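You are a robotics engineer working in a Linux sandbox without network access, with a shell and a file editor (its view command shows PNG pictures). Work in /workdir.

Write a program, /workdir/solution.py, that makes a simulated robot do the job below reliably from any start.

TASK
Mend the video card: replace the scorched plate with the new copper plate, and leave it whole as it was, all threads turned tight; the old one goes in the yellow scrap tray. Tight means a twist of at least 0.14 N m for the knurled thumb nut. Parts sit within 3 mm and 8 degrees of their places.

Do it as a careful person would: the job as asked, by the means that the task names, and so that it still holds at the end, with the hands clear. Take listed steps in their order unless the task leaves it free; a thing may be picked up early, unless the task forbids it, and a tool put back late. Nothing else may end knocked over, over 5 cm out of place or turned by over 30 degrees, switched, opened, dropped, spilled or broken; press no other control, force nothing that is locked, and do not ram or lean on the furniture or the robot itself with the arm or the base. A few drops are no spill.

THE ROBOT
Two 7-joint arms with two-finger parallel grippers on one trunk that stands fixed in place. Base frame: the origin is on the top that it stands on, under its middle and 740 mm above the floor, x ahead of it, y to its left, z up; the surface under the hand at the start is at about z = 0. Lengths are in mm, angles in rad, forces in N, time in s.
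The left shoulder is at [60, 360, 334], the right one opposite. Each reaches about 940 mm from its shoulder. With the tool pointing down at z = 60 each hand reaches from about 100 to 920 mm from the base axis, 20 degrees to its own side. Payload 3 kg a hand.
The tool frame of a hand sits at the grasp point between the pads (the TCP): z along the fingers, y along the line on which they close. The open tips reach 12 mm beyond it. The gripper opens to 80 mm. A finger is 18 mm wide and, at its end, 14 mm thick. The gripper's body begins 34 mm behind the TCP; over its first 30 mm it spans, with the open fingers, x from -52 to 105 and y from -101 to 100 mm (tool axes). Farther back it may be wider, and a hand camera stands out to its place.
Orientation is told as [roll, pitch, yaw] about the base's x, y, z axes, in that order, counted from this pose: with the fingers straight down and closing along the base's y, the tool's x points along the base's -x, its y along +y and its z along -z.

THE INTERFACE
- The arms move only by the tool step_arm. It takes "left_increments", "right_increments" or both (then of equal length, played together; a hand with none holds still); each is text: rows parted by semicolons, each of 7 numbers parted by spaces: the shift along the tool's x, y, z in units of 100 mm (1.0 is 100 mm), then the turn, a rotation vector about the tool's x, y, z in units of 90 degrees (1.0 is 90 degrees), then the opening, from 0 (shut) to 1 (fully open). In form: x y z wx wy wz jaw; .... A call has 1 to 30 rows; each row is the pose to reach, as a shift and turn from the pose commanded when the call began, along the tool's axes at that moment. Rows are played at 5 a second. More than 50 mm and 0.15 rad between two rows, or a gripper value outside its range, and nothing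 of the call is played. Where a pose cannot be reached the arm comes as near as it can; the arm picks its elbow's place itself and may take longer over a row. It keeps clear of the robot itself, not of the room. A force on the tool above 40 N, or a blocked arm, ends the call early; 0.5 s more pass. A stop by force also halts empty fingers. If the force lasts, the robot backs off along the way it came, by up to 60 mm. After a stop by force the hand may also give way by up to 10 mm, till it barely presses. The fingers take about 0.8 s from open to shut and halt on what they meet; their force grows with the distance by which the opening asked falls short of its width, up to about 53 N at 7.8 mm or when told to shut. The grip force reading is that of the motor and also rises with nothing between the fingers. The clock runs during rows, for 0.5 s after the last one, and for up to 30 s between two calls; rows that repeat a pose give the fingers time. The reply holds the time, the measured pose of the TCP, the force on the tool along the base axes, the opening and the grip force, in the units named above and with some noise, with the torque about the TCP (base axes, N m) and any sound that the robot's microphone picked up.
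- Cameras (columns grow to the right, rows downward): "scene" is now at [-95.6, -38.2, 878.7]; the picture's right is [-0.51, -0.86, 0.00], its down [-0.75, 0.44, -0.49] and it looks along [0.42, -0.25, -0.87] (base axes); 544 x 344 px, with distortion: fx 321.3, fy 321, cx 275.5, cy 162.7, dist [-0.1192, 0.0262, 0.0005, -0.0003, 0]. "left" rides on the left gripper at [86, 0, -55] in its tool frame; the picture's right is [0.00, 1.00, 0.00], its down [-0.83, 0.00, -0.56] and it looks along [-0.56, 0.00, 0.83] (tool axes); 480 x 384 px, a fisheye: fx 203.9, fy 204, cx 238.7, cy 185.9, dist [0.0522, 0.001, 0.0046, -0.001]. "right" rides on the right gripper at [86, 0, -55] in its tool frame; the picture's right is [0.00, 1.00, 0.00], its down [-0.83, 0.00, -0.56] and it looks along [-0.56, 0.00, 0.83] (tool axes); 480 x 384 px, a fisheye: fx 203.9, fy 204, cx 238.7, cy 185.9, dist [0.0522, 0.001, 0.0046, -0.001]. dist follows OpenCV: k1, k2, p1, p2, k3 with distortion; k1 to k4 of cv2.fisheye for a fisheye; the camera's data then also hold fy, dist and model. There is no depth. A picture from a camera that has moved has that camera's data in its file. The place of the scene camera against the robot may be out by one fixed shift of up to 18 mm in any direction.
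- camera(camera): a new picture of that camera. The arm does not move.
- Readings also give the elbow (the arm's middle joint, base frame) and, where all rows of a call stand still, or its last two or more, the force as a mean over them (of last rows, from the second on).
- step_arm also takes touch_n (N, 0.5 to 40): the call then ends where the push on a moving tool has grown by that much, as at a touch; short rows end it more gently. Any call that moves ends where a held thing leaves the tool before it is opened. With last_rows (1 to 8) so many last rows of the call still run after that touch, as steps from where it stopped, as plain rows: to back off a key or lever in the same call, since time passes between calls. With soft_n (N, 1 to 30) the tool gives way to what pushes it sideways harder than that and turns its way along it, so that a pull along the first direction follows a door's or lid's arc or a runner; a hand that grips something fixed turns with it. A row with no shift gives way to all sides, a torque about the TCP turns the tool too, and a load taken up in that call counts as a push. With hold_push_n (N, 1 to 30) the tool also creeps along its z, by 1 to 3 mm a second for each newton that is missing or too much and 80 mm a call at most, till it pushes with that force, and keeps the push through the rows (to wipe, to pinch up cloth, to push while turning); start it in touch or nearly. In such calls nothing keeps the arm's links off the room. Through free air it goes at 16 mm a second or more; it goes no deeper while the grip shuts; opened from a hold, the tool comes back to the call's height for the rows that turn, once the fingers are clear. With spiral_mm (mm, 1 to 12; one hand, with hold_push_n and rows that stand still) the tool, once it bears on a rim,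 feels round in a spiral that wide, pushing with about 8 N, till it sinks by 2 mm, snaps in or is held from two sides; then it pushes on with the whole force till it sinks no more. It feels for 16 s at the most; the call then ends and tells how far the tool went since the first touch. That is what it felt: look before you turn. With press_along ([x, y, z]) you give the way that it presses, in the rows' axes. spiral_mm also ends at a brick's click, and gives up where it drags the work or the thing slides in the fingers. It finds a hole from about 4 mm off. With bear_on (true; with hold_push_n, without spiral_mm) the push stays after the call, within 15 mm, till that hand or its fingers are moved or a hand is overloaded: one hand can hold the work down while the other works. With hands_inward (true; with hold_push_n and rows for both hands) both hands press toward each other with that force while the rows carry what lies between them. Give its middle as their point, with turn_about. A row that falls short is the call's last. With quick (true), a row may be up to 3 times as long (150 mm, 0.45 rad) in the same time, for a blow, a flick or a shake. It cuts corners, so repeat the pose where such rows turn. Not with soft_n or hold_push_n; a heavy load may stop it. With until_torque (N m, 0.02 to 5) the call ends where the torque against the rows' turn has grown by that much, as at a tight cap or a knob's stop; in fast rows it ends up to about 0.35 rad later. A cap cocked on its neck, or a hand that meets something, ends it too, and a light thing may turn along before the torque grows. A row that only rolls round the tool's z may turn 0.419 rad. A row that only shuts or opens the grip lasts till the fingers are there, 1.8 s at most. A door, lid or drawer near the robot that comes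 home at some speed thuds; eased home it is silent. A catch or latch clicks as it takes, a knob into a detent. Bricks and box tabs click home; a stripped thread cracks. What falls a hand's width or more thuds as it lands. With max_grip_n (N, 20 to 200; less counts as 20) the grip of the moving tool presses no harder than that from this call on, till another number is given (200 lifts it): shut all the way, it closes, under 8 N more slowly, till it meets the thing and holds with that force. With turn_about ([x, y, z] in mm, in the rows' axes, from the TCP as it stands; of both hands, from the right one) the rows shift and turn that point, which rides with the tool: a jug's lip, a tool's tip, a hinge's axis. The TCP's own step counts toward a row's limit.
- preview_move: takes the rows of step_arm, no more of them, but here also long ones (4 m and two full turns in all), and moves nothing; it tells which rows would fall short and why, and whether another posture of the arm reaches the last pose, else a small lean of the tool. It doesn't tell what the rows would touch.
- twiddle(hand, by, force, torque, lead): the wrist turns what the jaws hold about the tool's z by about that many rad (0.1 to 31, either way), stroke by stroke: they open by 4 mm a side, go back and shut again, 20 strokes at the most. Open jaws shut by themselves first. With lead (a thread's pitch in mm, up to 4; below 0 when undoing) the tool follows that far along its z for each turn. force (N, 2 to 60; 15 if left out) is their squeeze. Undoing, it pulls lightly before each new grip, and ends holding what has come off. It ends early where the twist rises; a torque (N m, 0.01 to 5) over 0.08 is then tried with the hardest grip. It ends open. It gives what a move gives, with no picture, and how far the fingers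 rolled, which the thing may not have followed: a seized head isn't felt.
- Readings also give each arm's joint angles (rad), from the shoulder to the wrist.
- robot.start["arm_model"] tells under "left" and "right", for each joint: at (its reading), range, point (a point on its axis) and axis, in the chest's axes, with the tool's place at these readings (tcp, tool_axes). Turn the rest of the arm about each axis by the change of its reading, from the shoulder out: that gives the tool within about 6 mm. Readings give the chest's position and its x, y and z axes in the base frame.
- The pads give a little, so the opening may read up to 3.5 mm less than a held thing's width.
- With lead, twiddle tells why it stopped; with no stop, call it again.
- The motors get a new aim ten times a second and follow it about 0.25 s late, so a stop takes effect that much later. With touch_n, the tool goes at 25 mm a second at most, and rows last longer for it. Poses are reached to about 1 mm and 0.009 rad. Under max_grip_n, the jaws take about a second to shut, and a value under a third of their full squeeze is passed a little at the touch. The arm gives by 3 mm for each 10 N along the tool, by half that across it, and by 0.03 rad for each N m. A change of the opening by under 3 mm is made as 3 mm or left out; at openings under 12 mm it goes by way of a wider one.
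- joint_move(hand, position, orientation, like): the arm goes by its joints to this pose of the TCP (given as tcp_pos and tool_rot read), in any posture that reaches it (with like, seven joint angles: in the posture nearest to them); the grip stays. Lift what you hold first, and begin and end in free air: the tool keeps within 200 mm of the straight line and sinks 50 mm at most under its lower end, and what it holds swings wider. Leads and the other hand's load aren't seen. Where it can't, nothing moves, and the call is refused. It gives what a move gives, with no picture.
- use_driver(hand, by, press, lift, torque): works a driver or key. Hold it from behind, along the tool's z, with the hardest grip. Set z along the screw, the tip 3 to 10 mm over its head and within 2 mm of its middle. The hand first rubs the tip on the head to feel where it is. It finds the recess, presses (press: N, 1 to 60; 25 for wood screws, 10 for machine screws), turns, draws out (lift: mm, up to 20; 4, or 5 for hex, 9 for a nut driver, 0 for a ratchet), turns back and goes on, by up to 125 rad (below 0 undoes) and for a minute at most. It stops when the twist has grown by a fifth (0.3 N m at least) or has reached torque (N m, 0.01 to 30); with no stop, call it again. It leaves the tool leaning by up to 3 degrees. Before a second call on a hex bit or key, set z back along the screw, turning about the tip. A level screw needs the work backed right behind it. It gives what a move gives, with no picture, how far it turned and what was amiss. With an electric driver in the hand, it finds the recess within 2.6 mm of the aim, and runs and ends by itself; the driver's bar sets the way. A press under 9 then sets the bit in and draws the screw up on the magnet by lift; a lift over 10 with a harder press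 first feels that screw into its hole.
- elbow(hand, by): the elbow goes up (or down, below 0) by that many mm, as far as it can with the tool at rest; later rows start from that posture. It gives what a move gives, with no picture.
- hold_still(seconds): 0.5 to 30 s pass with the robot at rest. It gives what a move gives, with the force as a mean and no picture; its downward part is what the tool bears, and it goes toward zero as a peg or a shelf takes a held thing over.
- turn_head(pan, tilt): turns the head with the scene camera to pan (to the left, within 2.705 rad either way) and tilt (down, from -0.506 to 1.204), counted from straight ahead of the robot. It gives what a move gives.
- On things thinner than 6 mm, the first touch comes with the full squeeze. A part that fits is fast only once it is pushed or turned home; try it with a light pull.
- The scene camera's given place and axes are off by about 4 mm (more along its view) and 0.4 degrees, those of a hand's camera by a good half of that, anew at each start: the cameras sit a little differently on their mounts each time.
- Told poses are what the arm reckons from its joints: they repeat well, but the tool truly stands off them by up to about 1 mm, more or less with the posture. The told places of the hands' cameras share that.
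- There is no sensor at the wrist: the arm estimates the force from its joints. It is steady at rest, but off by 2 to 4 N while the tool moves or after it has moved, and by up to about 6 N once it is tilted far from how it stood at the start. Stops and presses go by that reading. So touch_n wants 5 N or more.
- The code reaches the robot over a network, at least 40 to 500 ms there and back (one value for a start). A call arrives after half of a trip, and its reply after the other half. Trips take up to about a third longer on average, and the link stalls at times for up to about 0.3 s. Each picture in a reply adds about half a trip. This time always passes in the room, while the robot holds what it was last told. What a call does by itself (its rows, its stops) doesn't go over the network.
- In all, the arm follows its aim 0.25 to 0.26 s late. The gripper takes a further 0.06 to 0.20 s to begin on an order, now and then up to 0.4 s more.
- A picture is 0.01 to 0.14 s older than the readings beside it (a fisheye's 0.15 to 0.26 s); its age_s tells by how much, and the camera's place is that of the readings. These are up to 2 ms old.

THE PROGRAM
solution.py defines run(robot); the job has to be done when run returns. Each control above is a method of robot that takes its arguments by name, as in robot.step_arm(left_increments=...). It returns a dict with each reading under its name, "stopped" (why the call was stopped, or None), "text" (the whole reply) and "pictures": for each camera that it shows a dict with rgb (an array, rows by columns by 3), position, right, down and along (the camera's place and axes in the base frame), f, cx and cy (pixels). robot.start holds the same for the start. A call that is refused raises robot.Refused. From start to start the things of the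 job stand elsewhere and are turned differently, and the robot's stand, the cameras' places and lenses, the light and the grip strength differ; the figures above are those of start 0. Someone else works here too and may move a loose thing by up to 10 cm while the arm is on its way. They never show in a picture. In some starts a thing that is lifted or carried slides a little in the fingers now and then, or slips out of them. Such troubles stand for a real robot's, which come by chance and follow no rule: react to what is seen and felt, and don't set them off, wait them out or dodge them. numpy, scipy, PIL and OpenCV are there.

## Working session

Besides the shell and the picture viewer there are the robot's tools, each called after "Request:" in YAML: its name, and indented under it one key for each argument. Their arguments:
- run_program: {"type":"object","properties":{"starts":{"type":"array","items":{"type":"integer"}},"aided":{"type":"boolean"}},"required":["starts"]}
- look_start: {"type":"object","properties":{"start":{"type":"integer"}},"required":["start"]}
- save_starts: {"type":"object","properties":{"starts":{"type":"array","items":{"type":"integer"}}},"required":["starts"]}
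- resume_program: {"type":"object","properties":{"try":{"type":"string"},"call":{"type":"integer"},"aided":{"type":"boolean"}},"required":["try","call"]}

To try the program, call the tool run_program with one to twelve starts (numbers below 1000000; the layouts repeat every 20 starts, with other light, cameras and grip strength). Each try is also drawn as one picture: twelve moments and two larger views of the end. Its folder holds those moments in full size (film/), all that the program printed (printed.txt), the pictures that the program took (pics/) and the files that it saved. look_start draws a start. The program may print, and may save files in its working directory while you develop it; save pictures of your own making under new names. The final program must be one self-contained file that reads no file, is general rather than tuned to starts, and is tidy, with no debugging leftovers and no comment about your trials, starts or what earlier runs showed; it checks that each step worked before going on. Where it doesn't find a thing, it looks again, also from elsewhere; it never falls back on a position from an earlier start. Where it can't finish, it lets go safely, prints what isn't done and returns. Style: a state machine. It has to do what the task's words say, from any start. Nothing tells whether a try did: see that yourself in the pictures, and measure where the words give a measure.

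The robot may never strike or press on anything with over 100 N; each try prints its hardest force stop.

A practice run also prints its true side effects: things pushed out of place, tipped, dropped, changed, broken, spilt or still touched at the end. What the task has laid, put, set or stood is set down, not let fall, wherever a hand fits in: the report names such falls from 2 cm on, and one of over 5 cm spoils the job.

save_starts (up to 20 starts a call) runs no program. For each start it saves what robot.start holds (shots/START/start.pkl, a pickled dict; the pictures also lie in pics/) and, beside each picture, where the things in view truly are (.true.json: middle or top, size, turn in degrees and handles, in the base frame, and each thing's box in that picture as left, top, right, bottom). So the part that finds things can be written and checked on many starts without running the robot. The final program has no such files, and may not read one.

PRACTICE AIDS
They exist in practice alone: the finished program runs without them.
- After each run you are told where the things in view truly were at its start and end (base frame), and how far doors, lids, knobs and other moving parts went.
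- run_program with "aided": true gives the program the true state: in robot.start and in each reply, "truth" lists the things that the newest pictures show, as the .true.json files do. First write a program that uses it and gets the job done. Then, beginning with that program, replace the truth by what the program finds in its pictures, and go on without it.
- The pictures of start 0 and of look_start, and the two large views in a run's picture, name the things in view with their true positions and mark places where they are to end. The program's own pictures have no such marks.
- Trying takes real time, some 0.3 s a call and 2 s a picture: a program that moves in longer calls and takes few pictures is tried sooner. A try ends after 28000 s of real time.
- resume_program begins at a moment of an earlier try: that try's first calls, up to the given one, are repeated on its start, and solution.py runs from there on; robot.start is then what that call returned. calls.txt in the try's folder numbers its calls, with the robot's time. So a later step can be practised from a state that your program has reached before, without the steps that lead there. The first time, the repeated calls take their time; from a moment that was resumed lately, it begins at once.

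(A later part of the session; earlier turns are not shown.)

```bash
cd /workdir; ls; ls dev runs; wc -l dev/*.py; cat dev/base.py dev/kin.py
```

```text
dev
pics
runs
shots
solution.py
start0
tmp
dev:
base.py
ex1.py
ex2.py
ex3.py
ex4.py
ex5.py
ex6.py
exlib.py
kin.py
kin_fit.py
mont.py
mv.py
t1.py
t2.py
t2lib.py
t3.py

runs:
002_start15
003_start4
004_start7
005_start7
006_start7
007_start11
007_start7
008_start11
008_start7
009_start12
009_start5
009_start7
009_start8
   42 dev/base.py
   23 dev/ex1.py
   22 dev/ex2.py
   33 dev/ex3.py
   58 dev/ex4.py
   31 dev/ex5.py
   32 dev/ex6.py
   33 dev/exlib.py
   59 dev/kin.py
   22 dev/kin_fit.py
   15 dev/mont.py
   54 dev/mv.py
   15 dev/t1.py
   42 dev/t2.py
   25 dev/t2lib.py
   19 dev/t3.py
  525 total
import math, pickle, json
import numpy as np, cv2
from scipy.spatial.transform import Rotation as Rot

R0 = np.diag([-1.0, 1.0, -1.0])
def rz(a):
    c, s = math.cos(a), math.sin(a)
    return np.array([[c, -s, 0], [s, c, 0], [0, 0, 1.0]])
def rpy2R(r): return Rot.from_euler('xyz', r).as_matrix() @ R0
def R2rpy(R): return Rot.from_matrix(R @ R0).as_euler('xyz')
def down(yaw): return rz(yaw) @ R0

class Cam:
    def __init__(s, p):
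        s.pos = np.array(p['position'], float)
        M = np.array([p['right'], p['down'], p['along']], float)
        u, _, vt = np.linalg.svd(M); s.R = u @ vt
        s.f = np.array([p['f'], p.get('fy', p['f'])]); s.c = np.array([p['cx'], p['cy']])
        s.d = np.array(p['dist'], float); s.fish = p['model'] == 'fisheye'
        s.rgb = p.get('rgb')
    def proj(s, P):
        P = np.asarray(P, float); q = (P - s.pos) @ s.R.T
        if s.fish:
            r = np.hypot(q[..., 0], q[..., 1]) + 1e-12; t = np.arctan2(r, q[..., 2]); t2 = t * t
            k = t * (1 + t2 * (s.d[0] + t2 * (s.d[1] + t2 * (s.d[2] + t2 * s.d[3])))) / r
            return q[..., :2] * k[..., None] * s.f + s.c
        x, y = q[..., 0] / q[..., 2], q[..., 1] / q[..., 2]; r2 = x * x + y * y
        k1, k2, p1, p2, k3 = s.d; k = 1 + r2 * (k1 + r2 * (k2 + r2 * k3))
        return np.stack([x * k + 2 * p1 * x * y + p2 * (r2 + 2 * x * x), y * k + p1 * (r2 + 2 * y * y) + 2 * p2 * x * y], -1) * s.f + s.c
    def ray(s, uv):
        uv = np.asarray(uv, float); m = (uv - s.c) / s.f
        if s.fish:
            td = np.hypot(m[..., 0], m[..., 1]) + 1e-12; t = td.copy()
            for _ in range(12):
                t2 = t * t; t = td / (1 + t2 * (s.d[0] + t2 * (s.d[1] + t2 * (s.d[2] + t2 * s.d[3]))))
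            d = np.concatenate([m * (np.sin(t) / td)[..., None], np.cos(t)[..., None]], -1)
        else:
            K = np.eye(3); n = cv2.undistortPoints(m.reshape(-1, 1, 2), K, s.d).reshape(m.shape)
            d = np.concatenate([n, np.ones(n.shape[:-1] + (1,))], -1); d /= np.linalg.norm(d, axis=-1, keepdims=True)
        return d @ s.R
    def hit(s, uv, z):
        d = s.ray(uv); return s.pos + d * ((z - s.pos[2]) / d[..., 2])[..., None]

SIDE = {'right': 1.0, 'left': -1.0}
DH = [(0, 0, 0), (0, 0, -1), (0, 316, 1), (82.5, 0, 1), (-82.5, 384, -1), (0, 0, 1), (88, 0, 1)]
TOOL_LEN = 207.0
Q_LO = np.array([-2.862, -1.728, -2.862, 0.105, -2.862, -0.576, -3.648])
Q_HI = np.array([2.862, 1.728, 2.862, 3.037, 2.862, 3.124, 2.077])
def shoulder(hand): return np.array([60.0, -360.0 * SIDE[hand], 334.0])
def wrap(a): return (a + np.pi) % (2 * np.pi) - np.pi
def rzs(t):
    t = np.asarray(t, float); M = np.zeros(t.shape + (3, 3)); c, s = np.cos(t), np.sin(t)
    M[..., 0, 0] = c; M[..., 1, 1] = c; M[..., 0, 1] = -s; M[..., 1, 0] = s; M[..., 2, 2] = 1
    return M
def rxq(k): return np.array([[1.0, 0, 0], [0, 1 - abs(k), -k], [0, k, 1 - abs(k)]])
def frames(hand, q):
    q = np.asarray(q, float); s = SIDE[hand]
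    th = [s * q[..., 0], q[..., 1], s * q[..., 2], -q[..., 3], s * q[..., 4], np.pi - q[..., 5], s * (q[..., 6] + np.pi)]
    R = np.broadcast_to(np.eye(3), q.shape[:-1] + (3, 3)); p = np.broadcast_to(shoulder(hand), q.shape[:-1] + (3,))
    out = []
    for (a, d, k), t in zip(DH, th):
        p = p + R @ np.array([a, -d * k, 0.0]); R = R @ rxq(k) @ rzs(t); out.append((p, R))
    out.append((p + R[..., 2] * TOOL_LEN, R))
    return out
def ik(hand, p, R, q7):
    s = SIDE[hand]; q7 = np.atleast_1d(np.asarray(q7, float))
    R6 = R @ rzs(-s * (q7 + np.pi)) @ rxq(-1)
    o6 = np.asarray(p) - R[:, 2] * TOOL_LEN - 88 * R6[..., 0]
    v = np.einsum('nij,ni->nj', R6, shoulder(hand) - o6)
    l1, l2 = math.hypot(316, 82.5), math.hypot(384, 82.5)
    c = (l1 * l1 + l2 * l2 - (v * v).sum(-1)) / (2 * l1 * l2)
    q4 = np.pi + math.atan2(82.5, 316) + math.atan2(82.5, 384) - np.arccos(np.clip(c, -1, 1))
    ux = 82.5 - 82.5 * np.cos(q4) + 316 * np.sin(q4); uz = -384 - 316 * np.cos(q4) - 82.5 * np.sin(q4)
    s5 = v[:, 2] / ux; ok = (np.abs(c) < 1) & (np.abs(s5) < 1); out = []
    a5 = np.arcsin(np.clip(s5, -1, 1))
    for t5 in (a5, wrap(np.pi - a5)):
        t6 = np.arctan2(uz, ux * np.cos(t5)) - np.arctan2(v[:, 1], v[:, 0])
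        M = R6 @ rzs(-t6) @ rxq(-1) @ rzs(-t5) @ rxq(1) @ rzs(q4) @ rxq(-1)
        t2 = np.arccos(np.clip(M[:, 2, 2], -1, 1))
        for g in (1, -1):
            t1 = np.arctan2(g * M[:, 1, 2], g * M[:, 0, 2]); t3 = np.arctan2(g * M[:, 2, 1], -g * M[:, 2, 0])
            out.append(np.stack([s * t1, g * t2, s * t3, q4, s * t5, wrap(np.pi - t6 - 1.27) + 1.27, q7], -1)[ok])
    q = np.concatenate(out)
    return q[((q > Q_LO) & (q < Q_HI)).all(-1)]

LINKS = [
    [(0, -80, 0, 58), (0, -30, 0, 60), (0, -10, -60, 58), (0, 0, -120, 58), (0, 0, -170, 58)],
    [(0, 0, 30, 60), (0, 0, 80, 58), (0, -60, 15, 58), (0, -120, 0, 58), (0, -170, 0, 58)],
    [(0, 0, -60, 55), (0, 0, -100, 58), (40, 25, -35, 55), (82, 60, 0, 55), (82, 20, 0, 55)],
    [(0, 0, 20, 55), (0, 0, 60, 55), (-40, 35, 25, 55), (-82, 95, 0, 58), (-82, 60, 0, 55)],
    [(0, 0, -220, 58), (0, 45, -180, 48), (0, 75, -135, 35), (0, 85, -95, 35), (0, 90, -55, 38), (0, 55, 0, 50), (0, 80, 0, 50)],
    [(0, 0, 0, 50), (0, 0, -15, 48), (45, 15, 0, 50), (88, 35, 0, 48), (88, -10, 0, 48)],
    [],
    [(0, 0, -130, 46)] + [(0, y, z, 31) for y in (-72, -36, 0, 36, 72) for z in (-80, -60)] + [(86, 0, -58, 24), (70, 0, -90, 18), (45, 0, -115, 22)],
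]
def spheres(hand, q):
    C, r, n = [], [], []
    for i, ((p, R), L) in enumerate(zip(frames(hand, q), LINKS)):
        if L:
            L = np.array(L, float); C.append(p[..., None, :] + np.einsum('...ij,kj->...ki', R, L[:, :3])); r.append(L[:, 3]); n += [i] * len(L)
    return np.concatenate(C, -2), np.concatenate(r), np.array(n)
```

```bash
cd /workdir; cat dev/mv.py dev/t2lib.py dev/exlib.py dev/ex6.py dev/t3.py dev/mont.py
```

```text
class Arm:
    def __init__(s, robot, hand):
        s.robot, s.hand = robot, hand
        s.r = robot.start
        s.jaw = min(1.0, s.r[hand + '_grip_width'] / 80)
        s.sync()
    def sync(s):
        s.p = np.array(s.r[s.hand + '_tcp_pos'], float); s.R = rpy2R(s.r[s.hand + '_tool_rot'])
    def rows(s, way, step=40.0, astep=0.14):
        out = []; p, R = s.p, s.R
        for (q, Q, jaw) in way:
            q = np.asarray(q, float)
            w = Rot.from_matrix(R.T @ Q).as_rotvec()
            n = max(1, math.ceil(np.linalg.norm(q - p) / step), math.ceil(np.linalg.norm(w) / (astep if np.linalg.norm(q - p) < 1e-6 else min(astep, 0.14))))
            for i in range(1, n + 1):
                out.append((p + (q - p) * i / n, R @ Rot.from_rotvec(w * i / n).as_matrix(), jaw))
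            p, R = q, Q
        return out
    def text(s, rows):
        return '; '.join(' '.join('%.5f' % v for v in [*(s.R.T @ (p - s.p) / 100), *(Rot.from_matrix(s.R.T @ R).as_rotvec() / (math.pi / 2)), j]) for p, R, j in rows)
    def go(s, p=None, R=None, jaw=None, step=40.0, astep=0.14, hold=0, **kw):
        p = s.p if p is None else np.asarray(p, float); R = s.R if R is None else R
        if jaw is not None: s.jaw = jaw
        rows = s.rows([(p, R, s.jaw)], step, astep); rows += [rows[-1]] * hold
        while rows:
            part, rows = rows[:30], rows[30:]
            s.r = s.robot.step_arm(**{s.hand + '_increments': s.text(part)}, **kw)
            s.p, s.R = part[-1][0], part[-1][1]
            if s.r['stopped']:
                print('STOP', s.r['stopped']); s.sync(); break
        return s.r
    def jm(s, p, R, like=None):
        kw = {} if like is None else {'like': [float(v) for v in like]}
        s.r = s.robot.joint_move(hand=s.hand, position=[float(v) for v in p], orientation=[float(v) for v in R2rpy(R)], **kw)
        s.p, s.R = np.asarray(p, float), R
        return s.r
    def show(s, tag=''):
        h = s.hand; r = s.r
        print(tag, 't', r['clock'], 'cmd', s.p.round(1), R2rpy(s.R).round(3), 'is', r[h + '_tcp_pos'], r[h + '_tool_rot'], 'F', r[h + '_force'], 'M', r[h + '_moment'], 'w', r[h + '_grip_width'], r[h + '_grip_force'], 'q', r[h + '_joint angles'])

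LOG = []
def snap(robot, cam, tag=''):
    r = robot.camera(camera=cam)
    LOG.append((tag, cam, r))
    pickle.dump(LOG, open('log.pkl', 'wb'))
    return r

def truth(r, *names):
    for t in r['truth'] if isinstance(r['truth'], list) else r['truth']['things']:
        if 'centre' in t and any(n in t['name'] for n in names):
            print('   T', t['name'], t['centre'], t['yaw'], t['tilt'], t['foot_top_z'], t['size'])
def tiltR(yaw, pitch):
    return down(yaw) @ Rot.from_rotvec([0, pitch, 0]).as_matrix()
BASE=np.array([(0,0,55,74),(-70,0,50,78),(0,0,105,62),(-50,0,85,58)],float)
MAST=np.array([(0,0,25,55),(0,0,70,42)]+[(-(z-90)*0.2,0,z,30) for z in range(110,900,35)],float)
def clear(hand,q):
    C,r,n=spheres(hand,q)
    d=np.linalg.norm(C[:,:,None]-C[:,None],axis=-1)-r[:,None]-r
    m=(n[:,None]<=1)&(n>=4)|(n[:,None]==2)&(n>=5)
    self_=d[:,m].min(1)
    B=np.concatenate([BASE+[60,360,0,0],BASE+[60,-360,0,0]])
    b=(np.linalg.norm(C[:,n>=2,None]-B[:,:3],axis=-1)-r[n>=2,None]-B[:,3]).min((1,2))
    ms=(np.linalg.norm(C[:,:,None]-MAST[:,:3],axis=-1)-r[:,None]-MAST[:,3]).min((1,2))
    o=shoulder('left' if hand=='right' else 'right'); O=np.array([[*o[:2],z,60] for z in (160,210,270)]+[[*o,135]])
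    ot=(np.linalg.norm(C[:,:,None]-O[:,:3],axis=-1)-r[:,None]-O[:,3]).min((1,2))
    tb=(C[:,(n>=2)&(n<7),2]-r[(n>=2)&(n<7)]).min(1)-80
    return np.stack([self_,b,ms,ot,tb],1)
Q7=np.arange(-3.6,2.05,0.03)
def best(hand,p,yaws):
    res=None
    for y in yaws:
        q=ik(hand,np.array(p,float),down(y),Q7)
        if not len(q): continue
        c=clear(hand,q); jm=np.minimum(q-Q_LO,Q_HI-q).min(1)
        sc=np.minimum(c.min(1),jm*200)
        i=sc.argmax()
        if res is None or sc[i]>res[0]: res=(round(sc[i]),round(math.degrees(y)),q[i].round(2),c[i].round())
    return res
import time
def goto(a, p, yaw, q7=None, q0=None):
    R = down(yaw) if np.ndim(yaw) == 0 else yaw
    q = ik(a.hand, np.array(p, float), R, Q7); c = clear(a.hand, q).min(1); jm = np.minimum(q - Q_LO, Q_HI - q).min(1)
    sc = np.minimum(np.minimum(c, jm * 200), 50) - 10 * np.abs(q - (a.r[a.hand + '_joint angles'] if q0 is None else q0))[:, :6].sum(1)
    if q7 is not None: sc -= 30 * np.abs(q[:, 6] - q7)
    a.jm(p, R, q[sc.argmax()])
def yaw_for(a, p, q7, q0=(0.8, 0.2, 0.3, 2.6, -0.2, 0.4)):
    best = None
    for y in np.arange(-3.14, 3.14, 0.05):
        q = ik(a.hand, np.array(p, float), down(y), [q7])
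        if len(q):
            d = np.abs(q[:, :6] - q0).sum(1).min()
            if best is None or d < best[0]: best = (d, y)
    return best[1]
def roll(a, ang, dz=0.0, pre=(), post=(), step=0.4, **kw):
    n = math.ceil(abs(ang) / step)
    rows = [(a.p, a.R, j) for j in pre]
    j = rows[-1][2] if rows else a.jaw
    rows += [(a.p + [0, 0, dz * i / n], rz(ang * i / n) @ a.R, j) for i in range(1, n + 1)]
    rows += [(rows[-1][0] + [0, 0, z], rows[-1][1], j2) for z, j2 in post]
    txt = '; '.join(' '.join('%.5f' % v for v in [*(a.R.T @ (p - a.p) / 100), 0, 0, -w / (math.pi / 2), j]) for (p, R, j), w in zip(rows, [0] * len(pre) + [ang * i / n for i in range(1, n + 1)] + [ang] * len(post)))
    a.r = a.robot.step_arm(**{a.hand + '_increments': txt}, **kw)
    a.p, a.R, a.jaw = rows[-1]
    if a.r['stopped']: print('STOP', a.r['stopped']); a.sync()
    return a.r
def settle(a, p, R, n=3, tag=''):
    for i in range(n):
        m, M = np.array(a.r[a.hand + '_tcp_pos']), rpy2R(a.r[a.hand + '_tool_rot'])
        e, w = np.array(p) - m, Rot.from_matrix(R @ M.T).as_rotvec()
        print('   settle', tag, e.round(2), w.round(4))
        if np.abs(e).max() < 0.25 and np.abs(w).max() < 0.0025: break
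        a.go(a.p + e, Rot.from_rotvec(w).as_matrix() @ a.R, hold=1)
def run(robot):
    t0 = time.time(); print('real start', t0)
    a = Arm(robot, 'right')
    def view(pos, R, tag):
        a.go(pos, R, hold=1); a.show(tag); return snap(robot, 'right', tag)
    a.go([380, -183, 335])
    for ny in (-16, 156):
        y0 = yaw_for(a, [195, ny, 68], 1.3)
        goto(a, [195, ny, 110], y0, 1.3); a.go([195, ny, 67], jaw=0.45); settle(a, [195, ny, 67], down(y0)); a.show('at nut')
        for i in range(14):
            r = roll(a, 4.2, 0.7 * 4.2 / 6.283, pre=[0.0], post=[(0, 0), (1.5, 0), (1.5, 0), (1.5, 0)], max_grip_n=30); a.show('turned'); truth(r, 'nut') if i % 3 == 0 or i > 9 else 0
            print('   mean', r.get('right_mean force'))
            if r['right_force'][2] > -1.5 and i > 8: break
            a.p = a.p + [0, 0, 0]; a.go(a.p + [0, 0, -1.5])
            roll(a, -4.2, pre=[0.38])
        print('real', time.time() - t0)
        r = view(a.p + [0, 0, 8], a.R, 'nut up'); truth(r, 'nut')
        r = view(a.p + [0, 0, 20], a.R, 'nut up'); truth(r, 'nut')
        goto(a, [300, ny, 100], 1.57); a.go([300, ny, 22])
        r = a.go([300, ny, 10], step=3, touch_n=6); a.show('touch')
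        a.go(jaw=0.45, hold=1); r = view([300, ny, 60], a.R, 'parked'); truth(r, 'nut', 'copper')
        a.go([300, ny, 110], jaw=1)
    view([195, 70, 100], down(1.57), 'nonuts')
    a.go([195, 70, 36]); settle(a, [195, 70, 36], down(math.pi / 2)); view(a.p, a.R, 'at stack')
    a.go(jaw=0, max_grip_n=200, hold=3); a.show('gripped'); print(a.r.get('right_mean force')); truth(snap(robot, 'right', 'gripped'), 'sink', 'fan', 'scor')
    for z in (46, 60, 84):
        a.go(a.p * [1, 1, 0] + [0, 0, z], step=6, hold=3); a.show('lift'); print(a.r.get('right_mean force')); truth(snap(robot, 'right', 'lift'), 'sink', 'fan', 'scor')
    a.go(a.p + [165, 0, 0], step=20); a.go(a.p + [0, 0, -60], step=15); a.go(a.p + [0, 0, -12], step=3, touch_n=6); a.show('touch')
    a.go(jaw=1, hold=1); r = view([360, 70, 110], a.R, 'stack parked'); truth(r, 'sink', 'fan', 'scor', 'copper')
    view([195, 100, 100], down(1.57), 'bare'); view([195, 70, 45], down(1.57), 'bare'); view([215, 70, 100], down(0), 'bare'); view([195, 70, 40], down(0), 'bare')
    view([195, 70, 100], down(0), 'bare')
    print('real end', time.time() - t0)
exec(open('dev/base.py').read()+open('dev/kin.py').read()+open('dev/t2lib.py').read())
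import re
np.set_printoptions(linewidth=200,suppress=True)
def jac(hand,q):
    F=frames(hand,q); s=SIDE[hand]; sg=[s,1,s,-1,s,-1,s]; p=F[-1][0]
    return np.array([np.r_[np.cross(R[:,2]*g,p-o)/1000,R[:,2]*g] for (o,R),g in zip(F,sg)]).T
def follow(hand,q,p,R):
    q=np.array(q,float); p0=frames(hand,q)[-1][0]
    for t in list(np.linspace(0,1,30))+[1]*5:
        a,A=frames(hand,q)[-1]; e=np.r_[(p0+(p-p0)*t-a)/1000,Rot.from_matrix(R@A.T).as_rotvec()]
        J=jac(hand,q); q=q+J.T@np.linalg.solve(J@J.T+1e-5*np.eye(6),e)
    return q
for hand,q,way,start,d,R,st,txt in pickle.load(open('runs/008_start11/probe.pkl','rb')):
    k=int(re.search(r'\(row (\d+)',txt).group(1))-1.5
    q=follow(hand,q,np.array(start,float),R); p=np.array(start)+np.array(d)*st*k; q=follow(hand,q,p,R)
    C,r,n=spheres(hand,q); D=np.linalg.norm(C[:,None]-C,axis=-1)-r[:,None]-r
    m=(n[:,None]<=1)&(n>=4); D[~m]=999; i,j=np.unravel_index(D.argmin(),D.shape)
    h=n==7; rad=np.hypot(C[h,0]-60,C[h,1]+360)-r[h]
    print(p,round(math.degrees(R2rpy(R)[2])),'self',D.min().round(),n[i],n[j],i,j,'hand radial',rad.min().round(),rad.argmin(),q.round(2))
import sys,cv2,numpy as np
# usage: mont.py out scale cols crop(x0,y0,x1,y1|-) files...
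out,sc,cols,crop=sys.argv[1],float(sys.argv[2]),int(sys.argv[3]),sys.argv[4]
ims=[]
for f in sys.argv[5:]:
    a=cv2.imread(f)
    if crop!='-':
        x0,y0,x1,y1=map(int,crop.split(',')); a=a[y0:y1,x0:x1]
    a=cv2.resize(a,None,fx=sc,fy=sc,interpolation=cv2.INTER_CUBIC if sc>1 else cv2.INTER_AREA)
    cv2.putText(a,f.split('/')[-1][:-4],(3,14),0,0.5,(0,255,255),1)
    ims.append(a)
h=max(a.shape[0] for a in ims); w=max(a.shape[1] for a in ims)
ims=[cv2.copyMakeBorder(a,0,h-a.shape[0],0,w-a.shape[1],0) for a in ims]
while len(ims)%cols: ims.append(np.zeros_like(ims[0]))
cv2.imwrite(out,np.vstack([np.hstack(ims[i:i+cols]) for i in range(0,len(ims),cols)]))
```

```bash
cd /workdir; ls runs/009_start12/pics runs/009_start8/pics runs/009_start5/pics; python3 dev/mont.py tmp/m.png 1 4 - runs/009_start12/pics/*right.png; cat shots/7/pics/000_scene.true.json | head -c 5000
```

```text
runs/009_start12/pics:
000_left.json
000_left.png
000_right.json
000_right.png
000_scene.json
000_scene.png
068_right.json
068_right.png
071_right.json
071_right.png
078_right.json
078_right.png
126_right.json
126_right.png
128_right.json
128_right.png
135_right.json
135_right.png
138_right.json
138_right.png
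144_right.json
144_right.png
146_right.json
146_right.png
149_right.json
149_right.png
151_right.json
151_right.png
153_right.json
153_right.png
159_right.json
159_right.png
162_right.json
162_right.png
164_right.json
164_right.png
166_right.json
166_right.png
168_right.json
168_right.png
170_right.json
170_right.png

runs/009_start5/pics:
000_left.json
000_left.png
000_right.json
000_right.png
000_scene.json
000_scene.png
049_right.json
049_right.png
051_right.json
051_right.png
059_right.json
059_right.png
105_right.json
105_right.png
107_right.json
107_right.png
114_right.json
114_right.png
117_right.json
117_right.png
124_right.json
124_right.png
126_right.json
126_right.png
128_right.json
128_right.png
130_right.json
130_right.png
132_right.json
132_right.png
139_right.json
139_right.png
141_right.json
141_right.png
143_right.json
143_right.png
146_right.json
146_right.png
148_right.json
148_right.png
150_right.json
150_right.png

runs/009_start8/pics:
000_left.json
000_left.png
000_right.json
000_right.png
000_scene.json
000_scene.png
047_right.json
047_right.png
049_right.json
049_right.png
056_right.json
056_right.png
103_right.json
103_right.png
105_right.json
105_right.png
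112_right.json
112_right.png
115_right.json
115_right.png
121_right.json
121_right.png
124_right.json
124_right.png
126_right.json
126_right.png
128_right.json
128_right.png
130_right.json
130_right.png
137_right.json
137_right.png
139_right.json
139_right.png
141_right.json
141_right.png
143_right.json
143_right.png
145_right.json
145_right.png
147_right.json
147_right.png
{"time_s": 0.0, "things": [{"name": "copper plate", "centre": [172.0, -136.0, 16.0], "size": [40.0, 40.0, 6.0], "yaw": -95.0, "tilt": 0, "foot_top_z": [13.0, 19.0], "box": [326, 175, 341, 191]}, {"name": "wide heat sink", "centre": [195.0, 70.0, 30.0], "size": [188.0, 58.0, 20.0], "yaw": -90.0, "tilt": 0, "foot_top_z": [20.0, 40.0], "box": [230, 167, 285, 180]}, {"name": "card fan", "centre": [195.0, 103.0, 42.0], "size": [52.0, 52.0, 12.0], "yaw": -90.0, "tilt": 0, "foot_top_z": [36.0, 48.0], "box": [241, 156, 257, 171]}, {"name": "card fan", "centre": [195.0, 37.0, 42.0], "size": [52.0, 52.0, 12.0], "yaw": -90.0, "tilt": 0, "foot_top_z": [36.0, 48.0], "box": [265, 158, 281, 173]}, {"name": "fan shroud", "centre": [195.0, 70.0, 37.0], "size": [188.0, 58.0, 29.0], "yaw": -90.0, "tilt": 0, "foot_top_z": [23.0, 52.0], "box": [228, 152, 295, 180]}, {"name": "knurled thumb nut", "centre": [195.0, 156.0, 64.0], "size": [20.0, 20.0, 24.0], "yaw": -90.0, "tilt": 0, "foot_top_z": [52.0, 76.0], "box": [225, 155, 233, 165]}, {"name": "knurled thumb nut", "centre": [195.0, -16.0, 64.0], "size": [20.0, 20.0, 24.0], "yaw": -90.0, "tilt": 0, "foot_top_z": [52.0, 76.0], "box": [289, 161, 297, 169]}, {"name": "yellow scrap tray", "top": [316.0, -218.0, 4.0], "size": [98.0, 98.0], "yaw": 90.0}, {"name": "video card leaflet", "centre": [541.0, 123.0, 133.0], "size": [420.0, 193.0, 265.0], "yaw": -77.0, "tilt": 0, "foot_top_z":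 [0.0, 265.0], "box": [168, -13, 331, 103]}, {"name": "yellow scrap tray", "centre": [316.0, -218.0, 12.0], "size": [104.0, 104.0, 24.0], "yaw": -90.0, "tilt": 0, "foot_top_z": [0.0, 24.0], "box": [344, 121, 381, 159]}, {"name": "screen care kit leaflet", "centre": [901.0, 60.0, 133.0], "size": [420.0, 193.0, 265.0], "yaw": 90.0, "tilt": 0, "foot_top_z": [0.0, 265.0], "box": [229, -34, 345, 18]}]}
```

View /workdir/tmp/m.png

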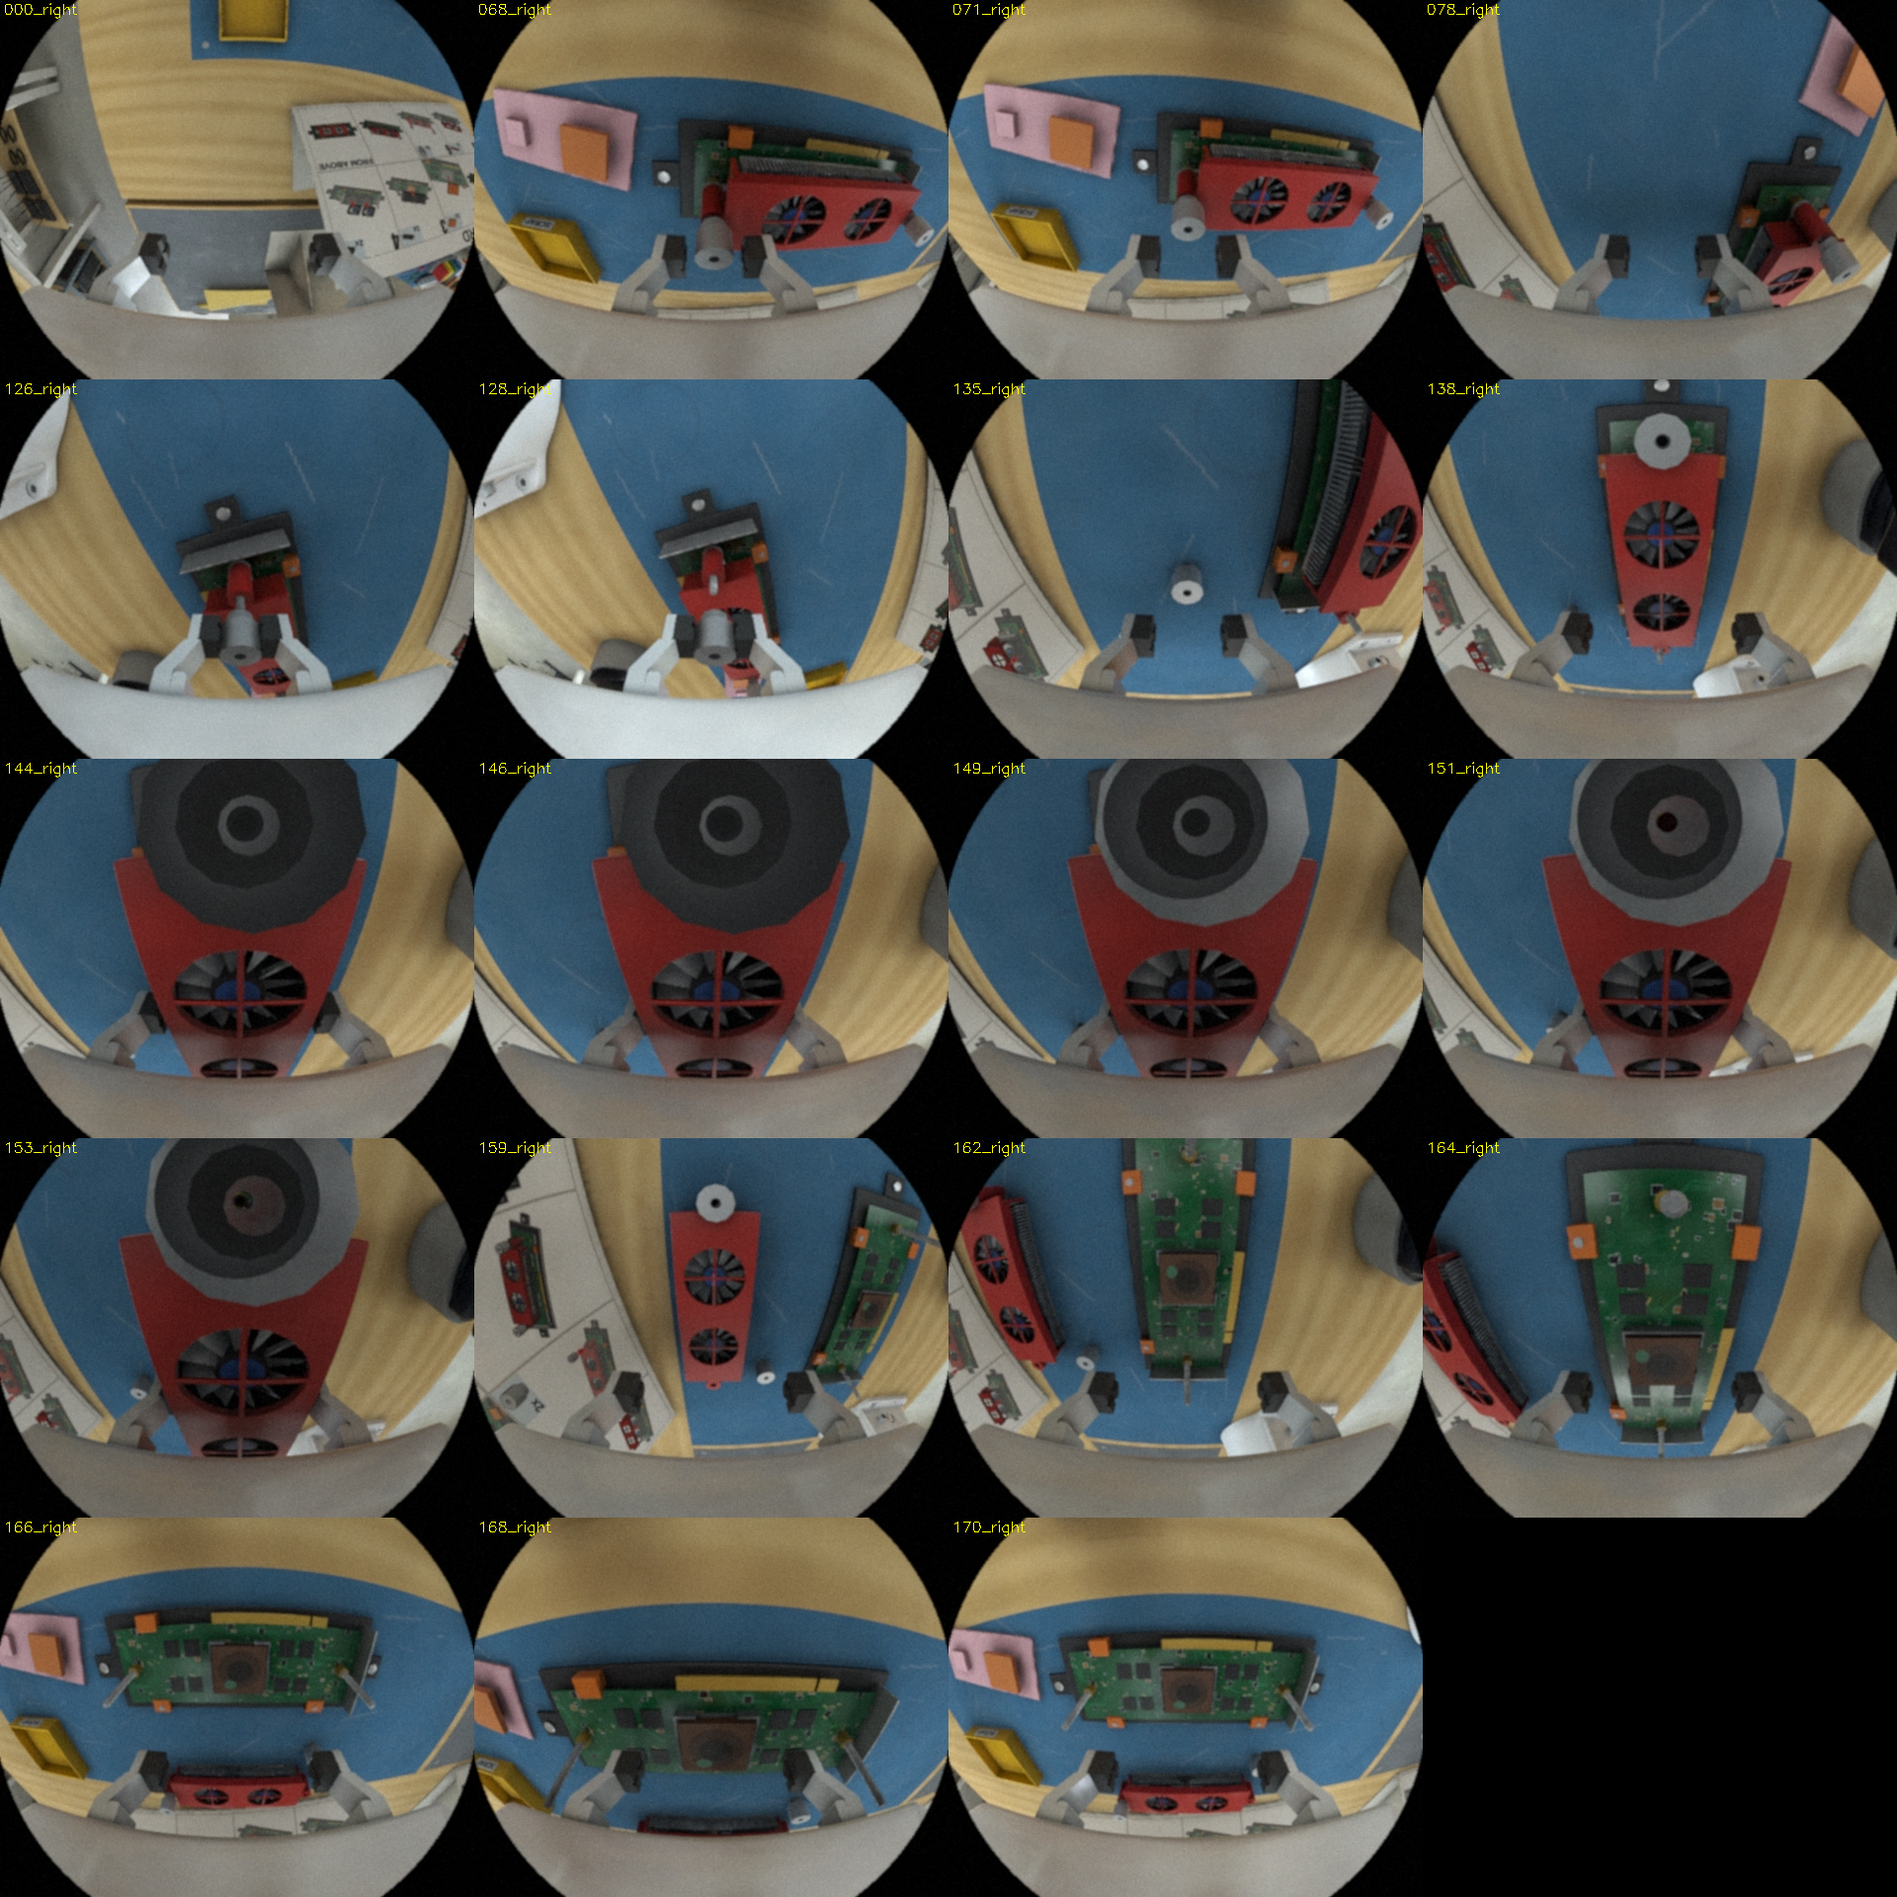

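```bash
cd /workdir; python3 dev/mont.py tmp/m.png 4 2 130,40,350,320 runs/009_start12/pics/164_right.png runs/009_start12/pics/168_right.png; python3 dev/mont.py tmp/m2.png 0.8 4 - runs/009_start8/pics/1[2-4]*right.png runs/009_start5/pics/1[1-4]*right.png
```

```text
(no output)
```

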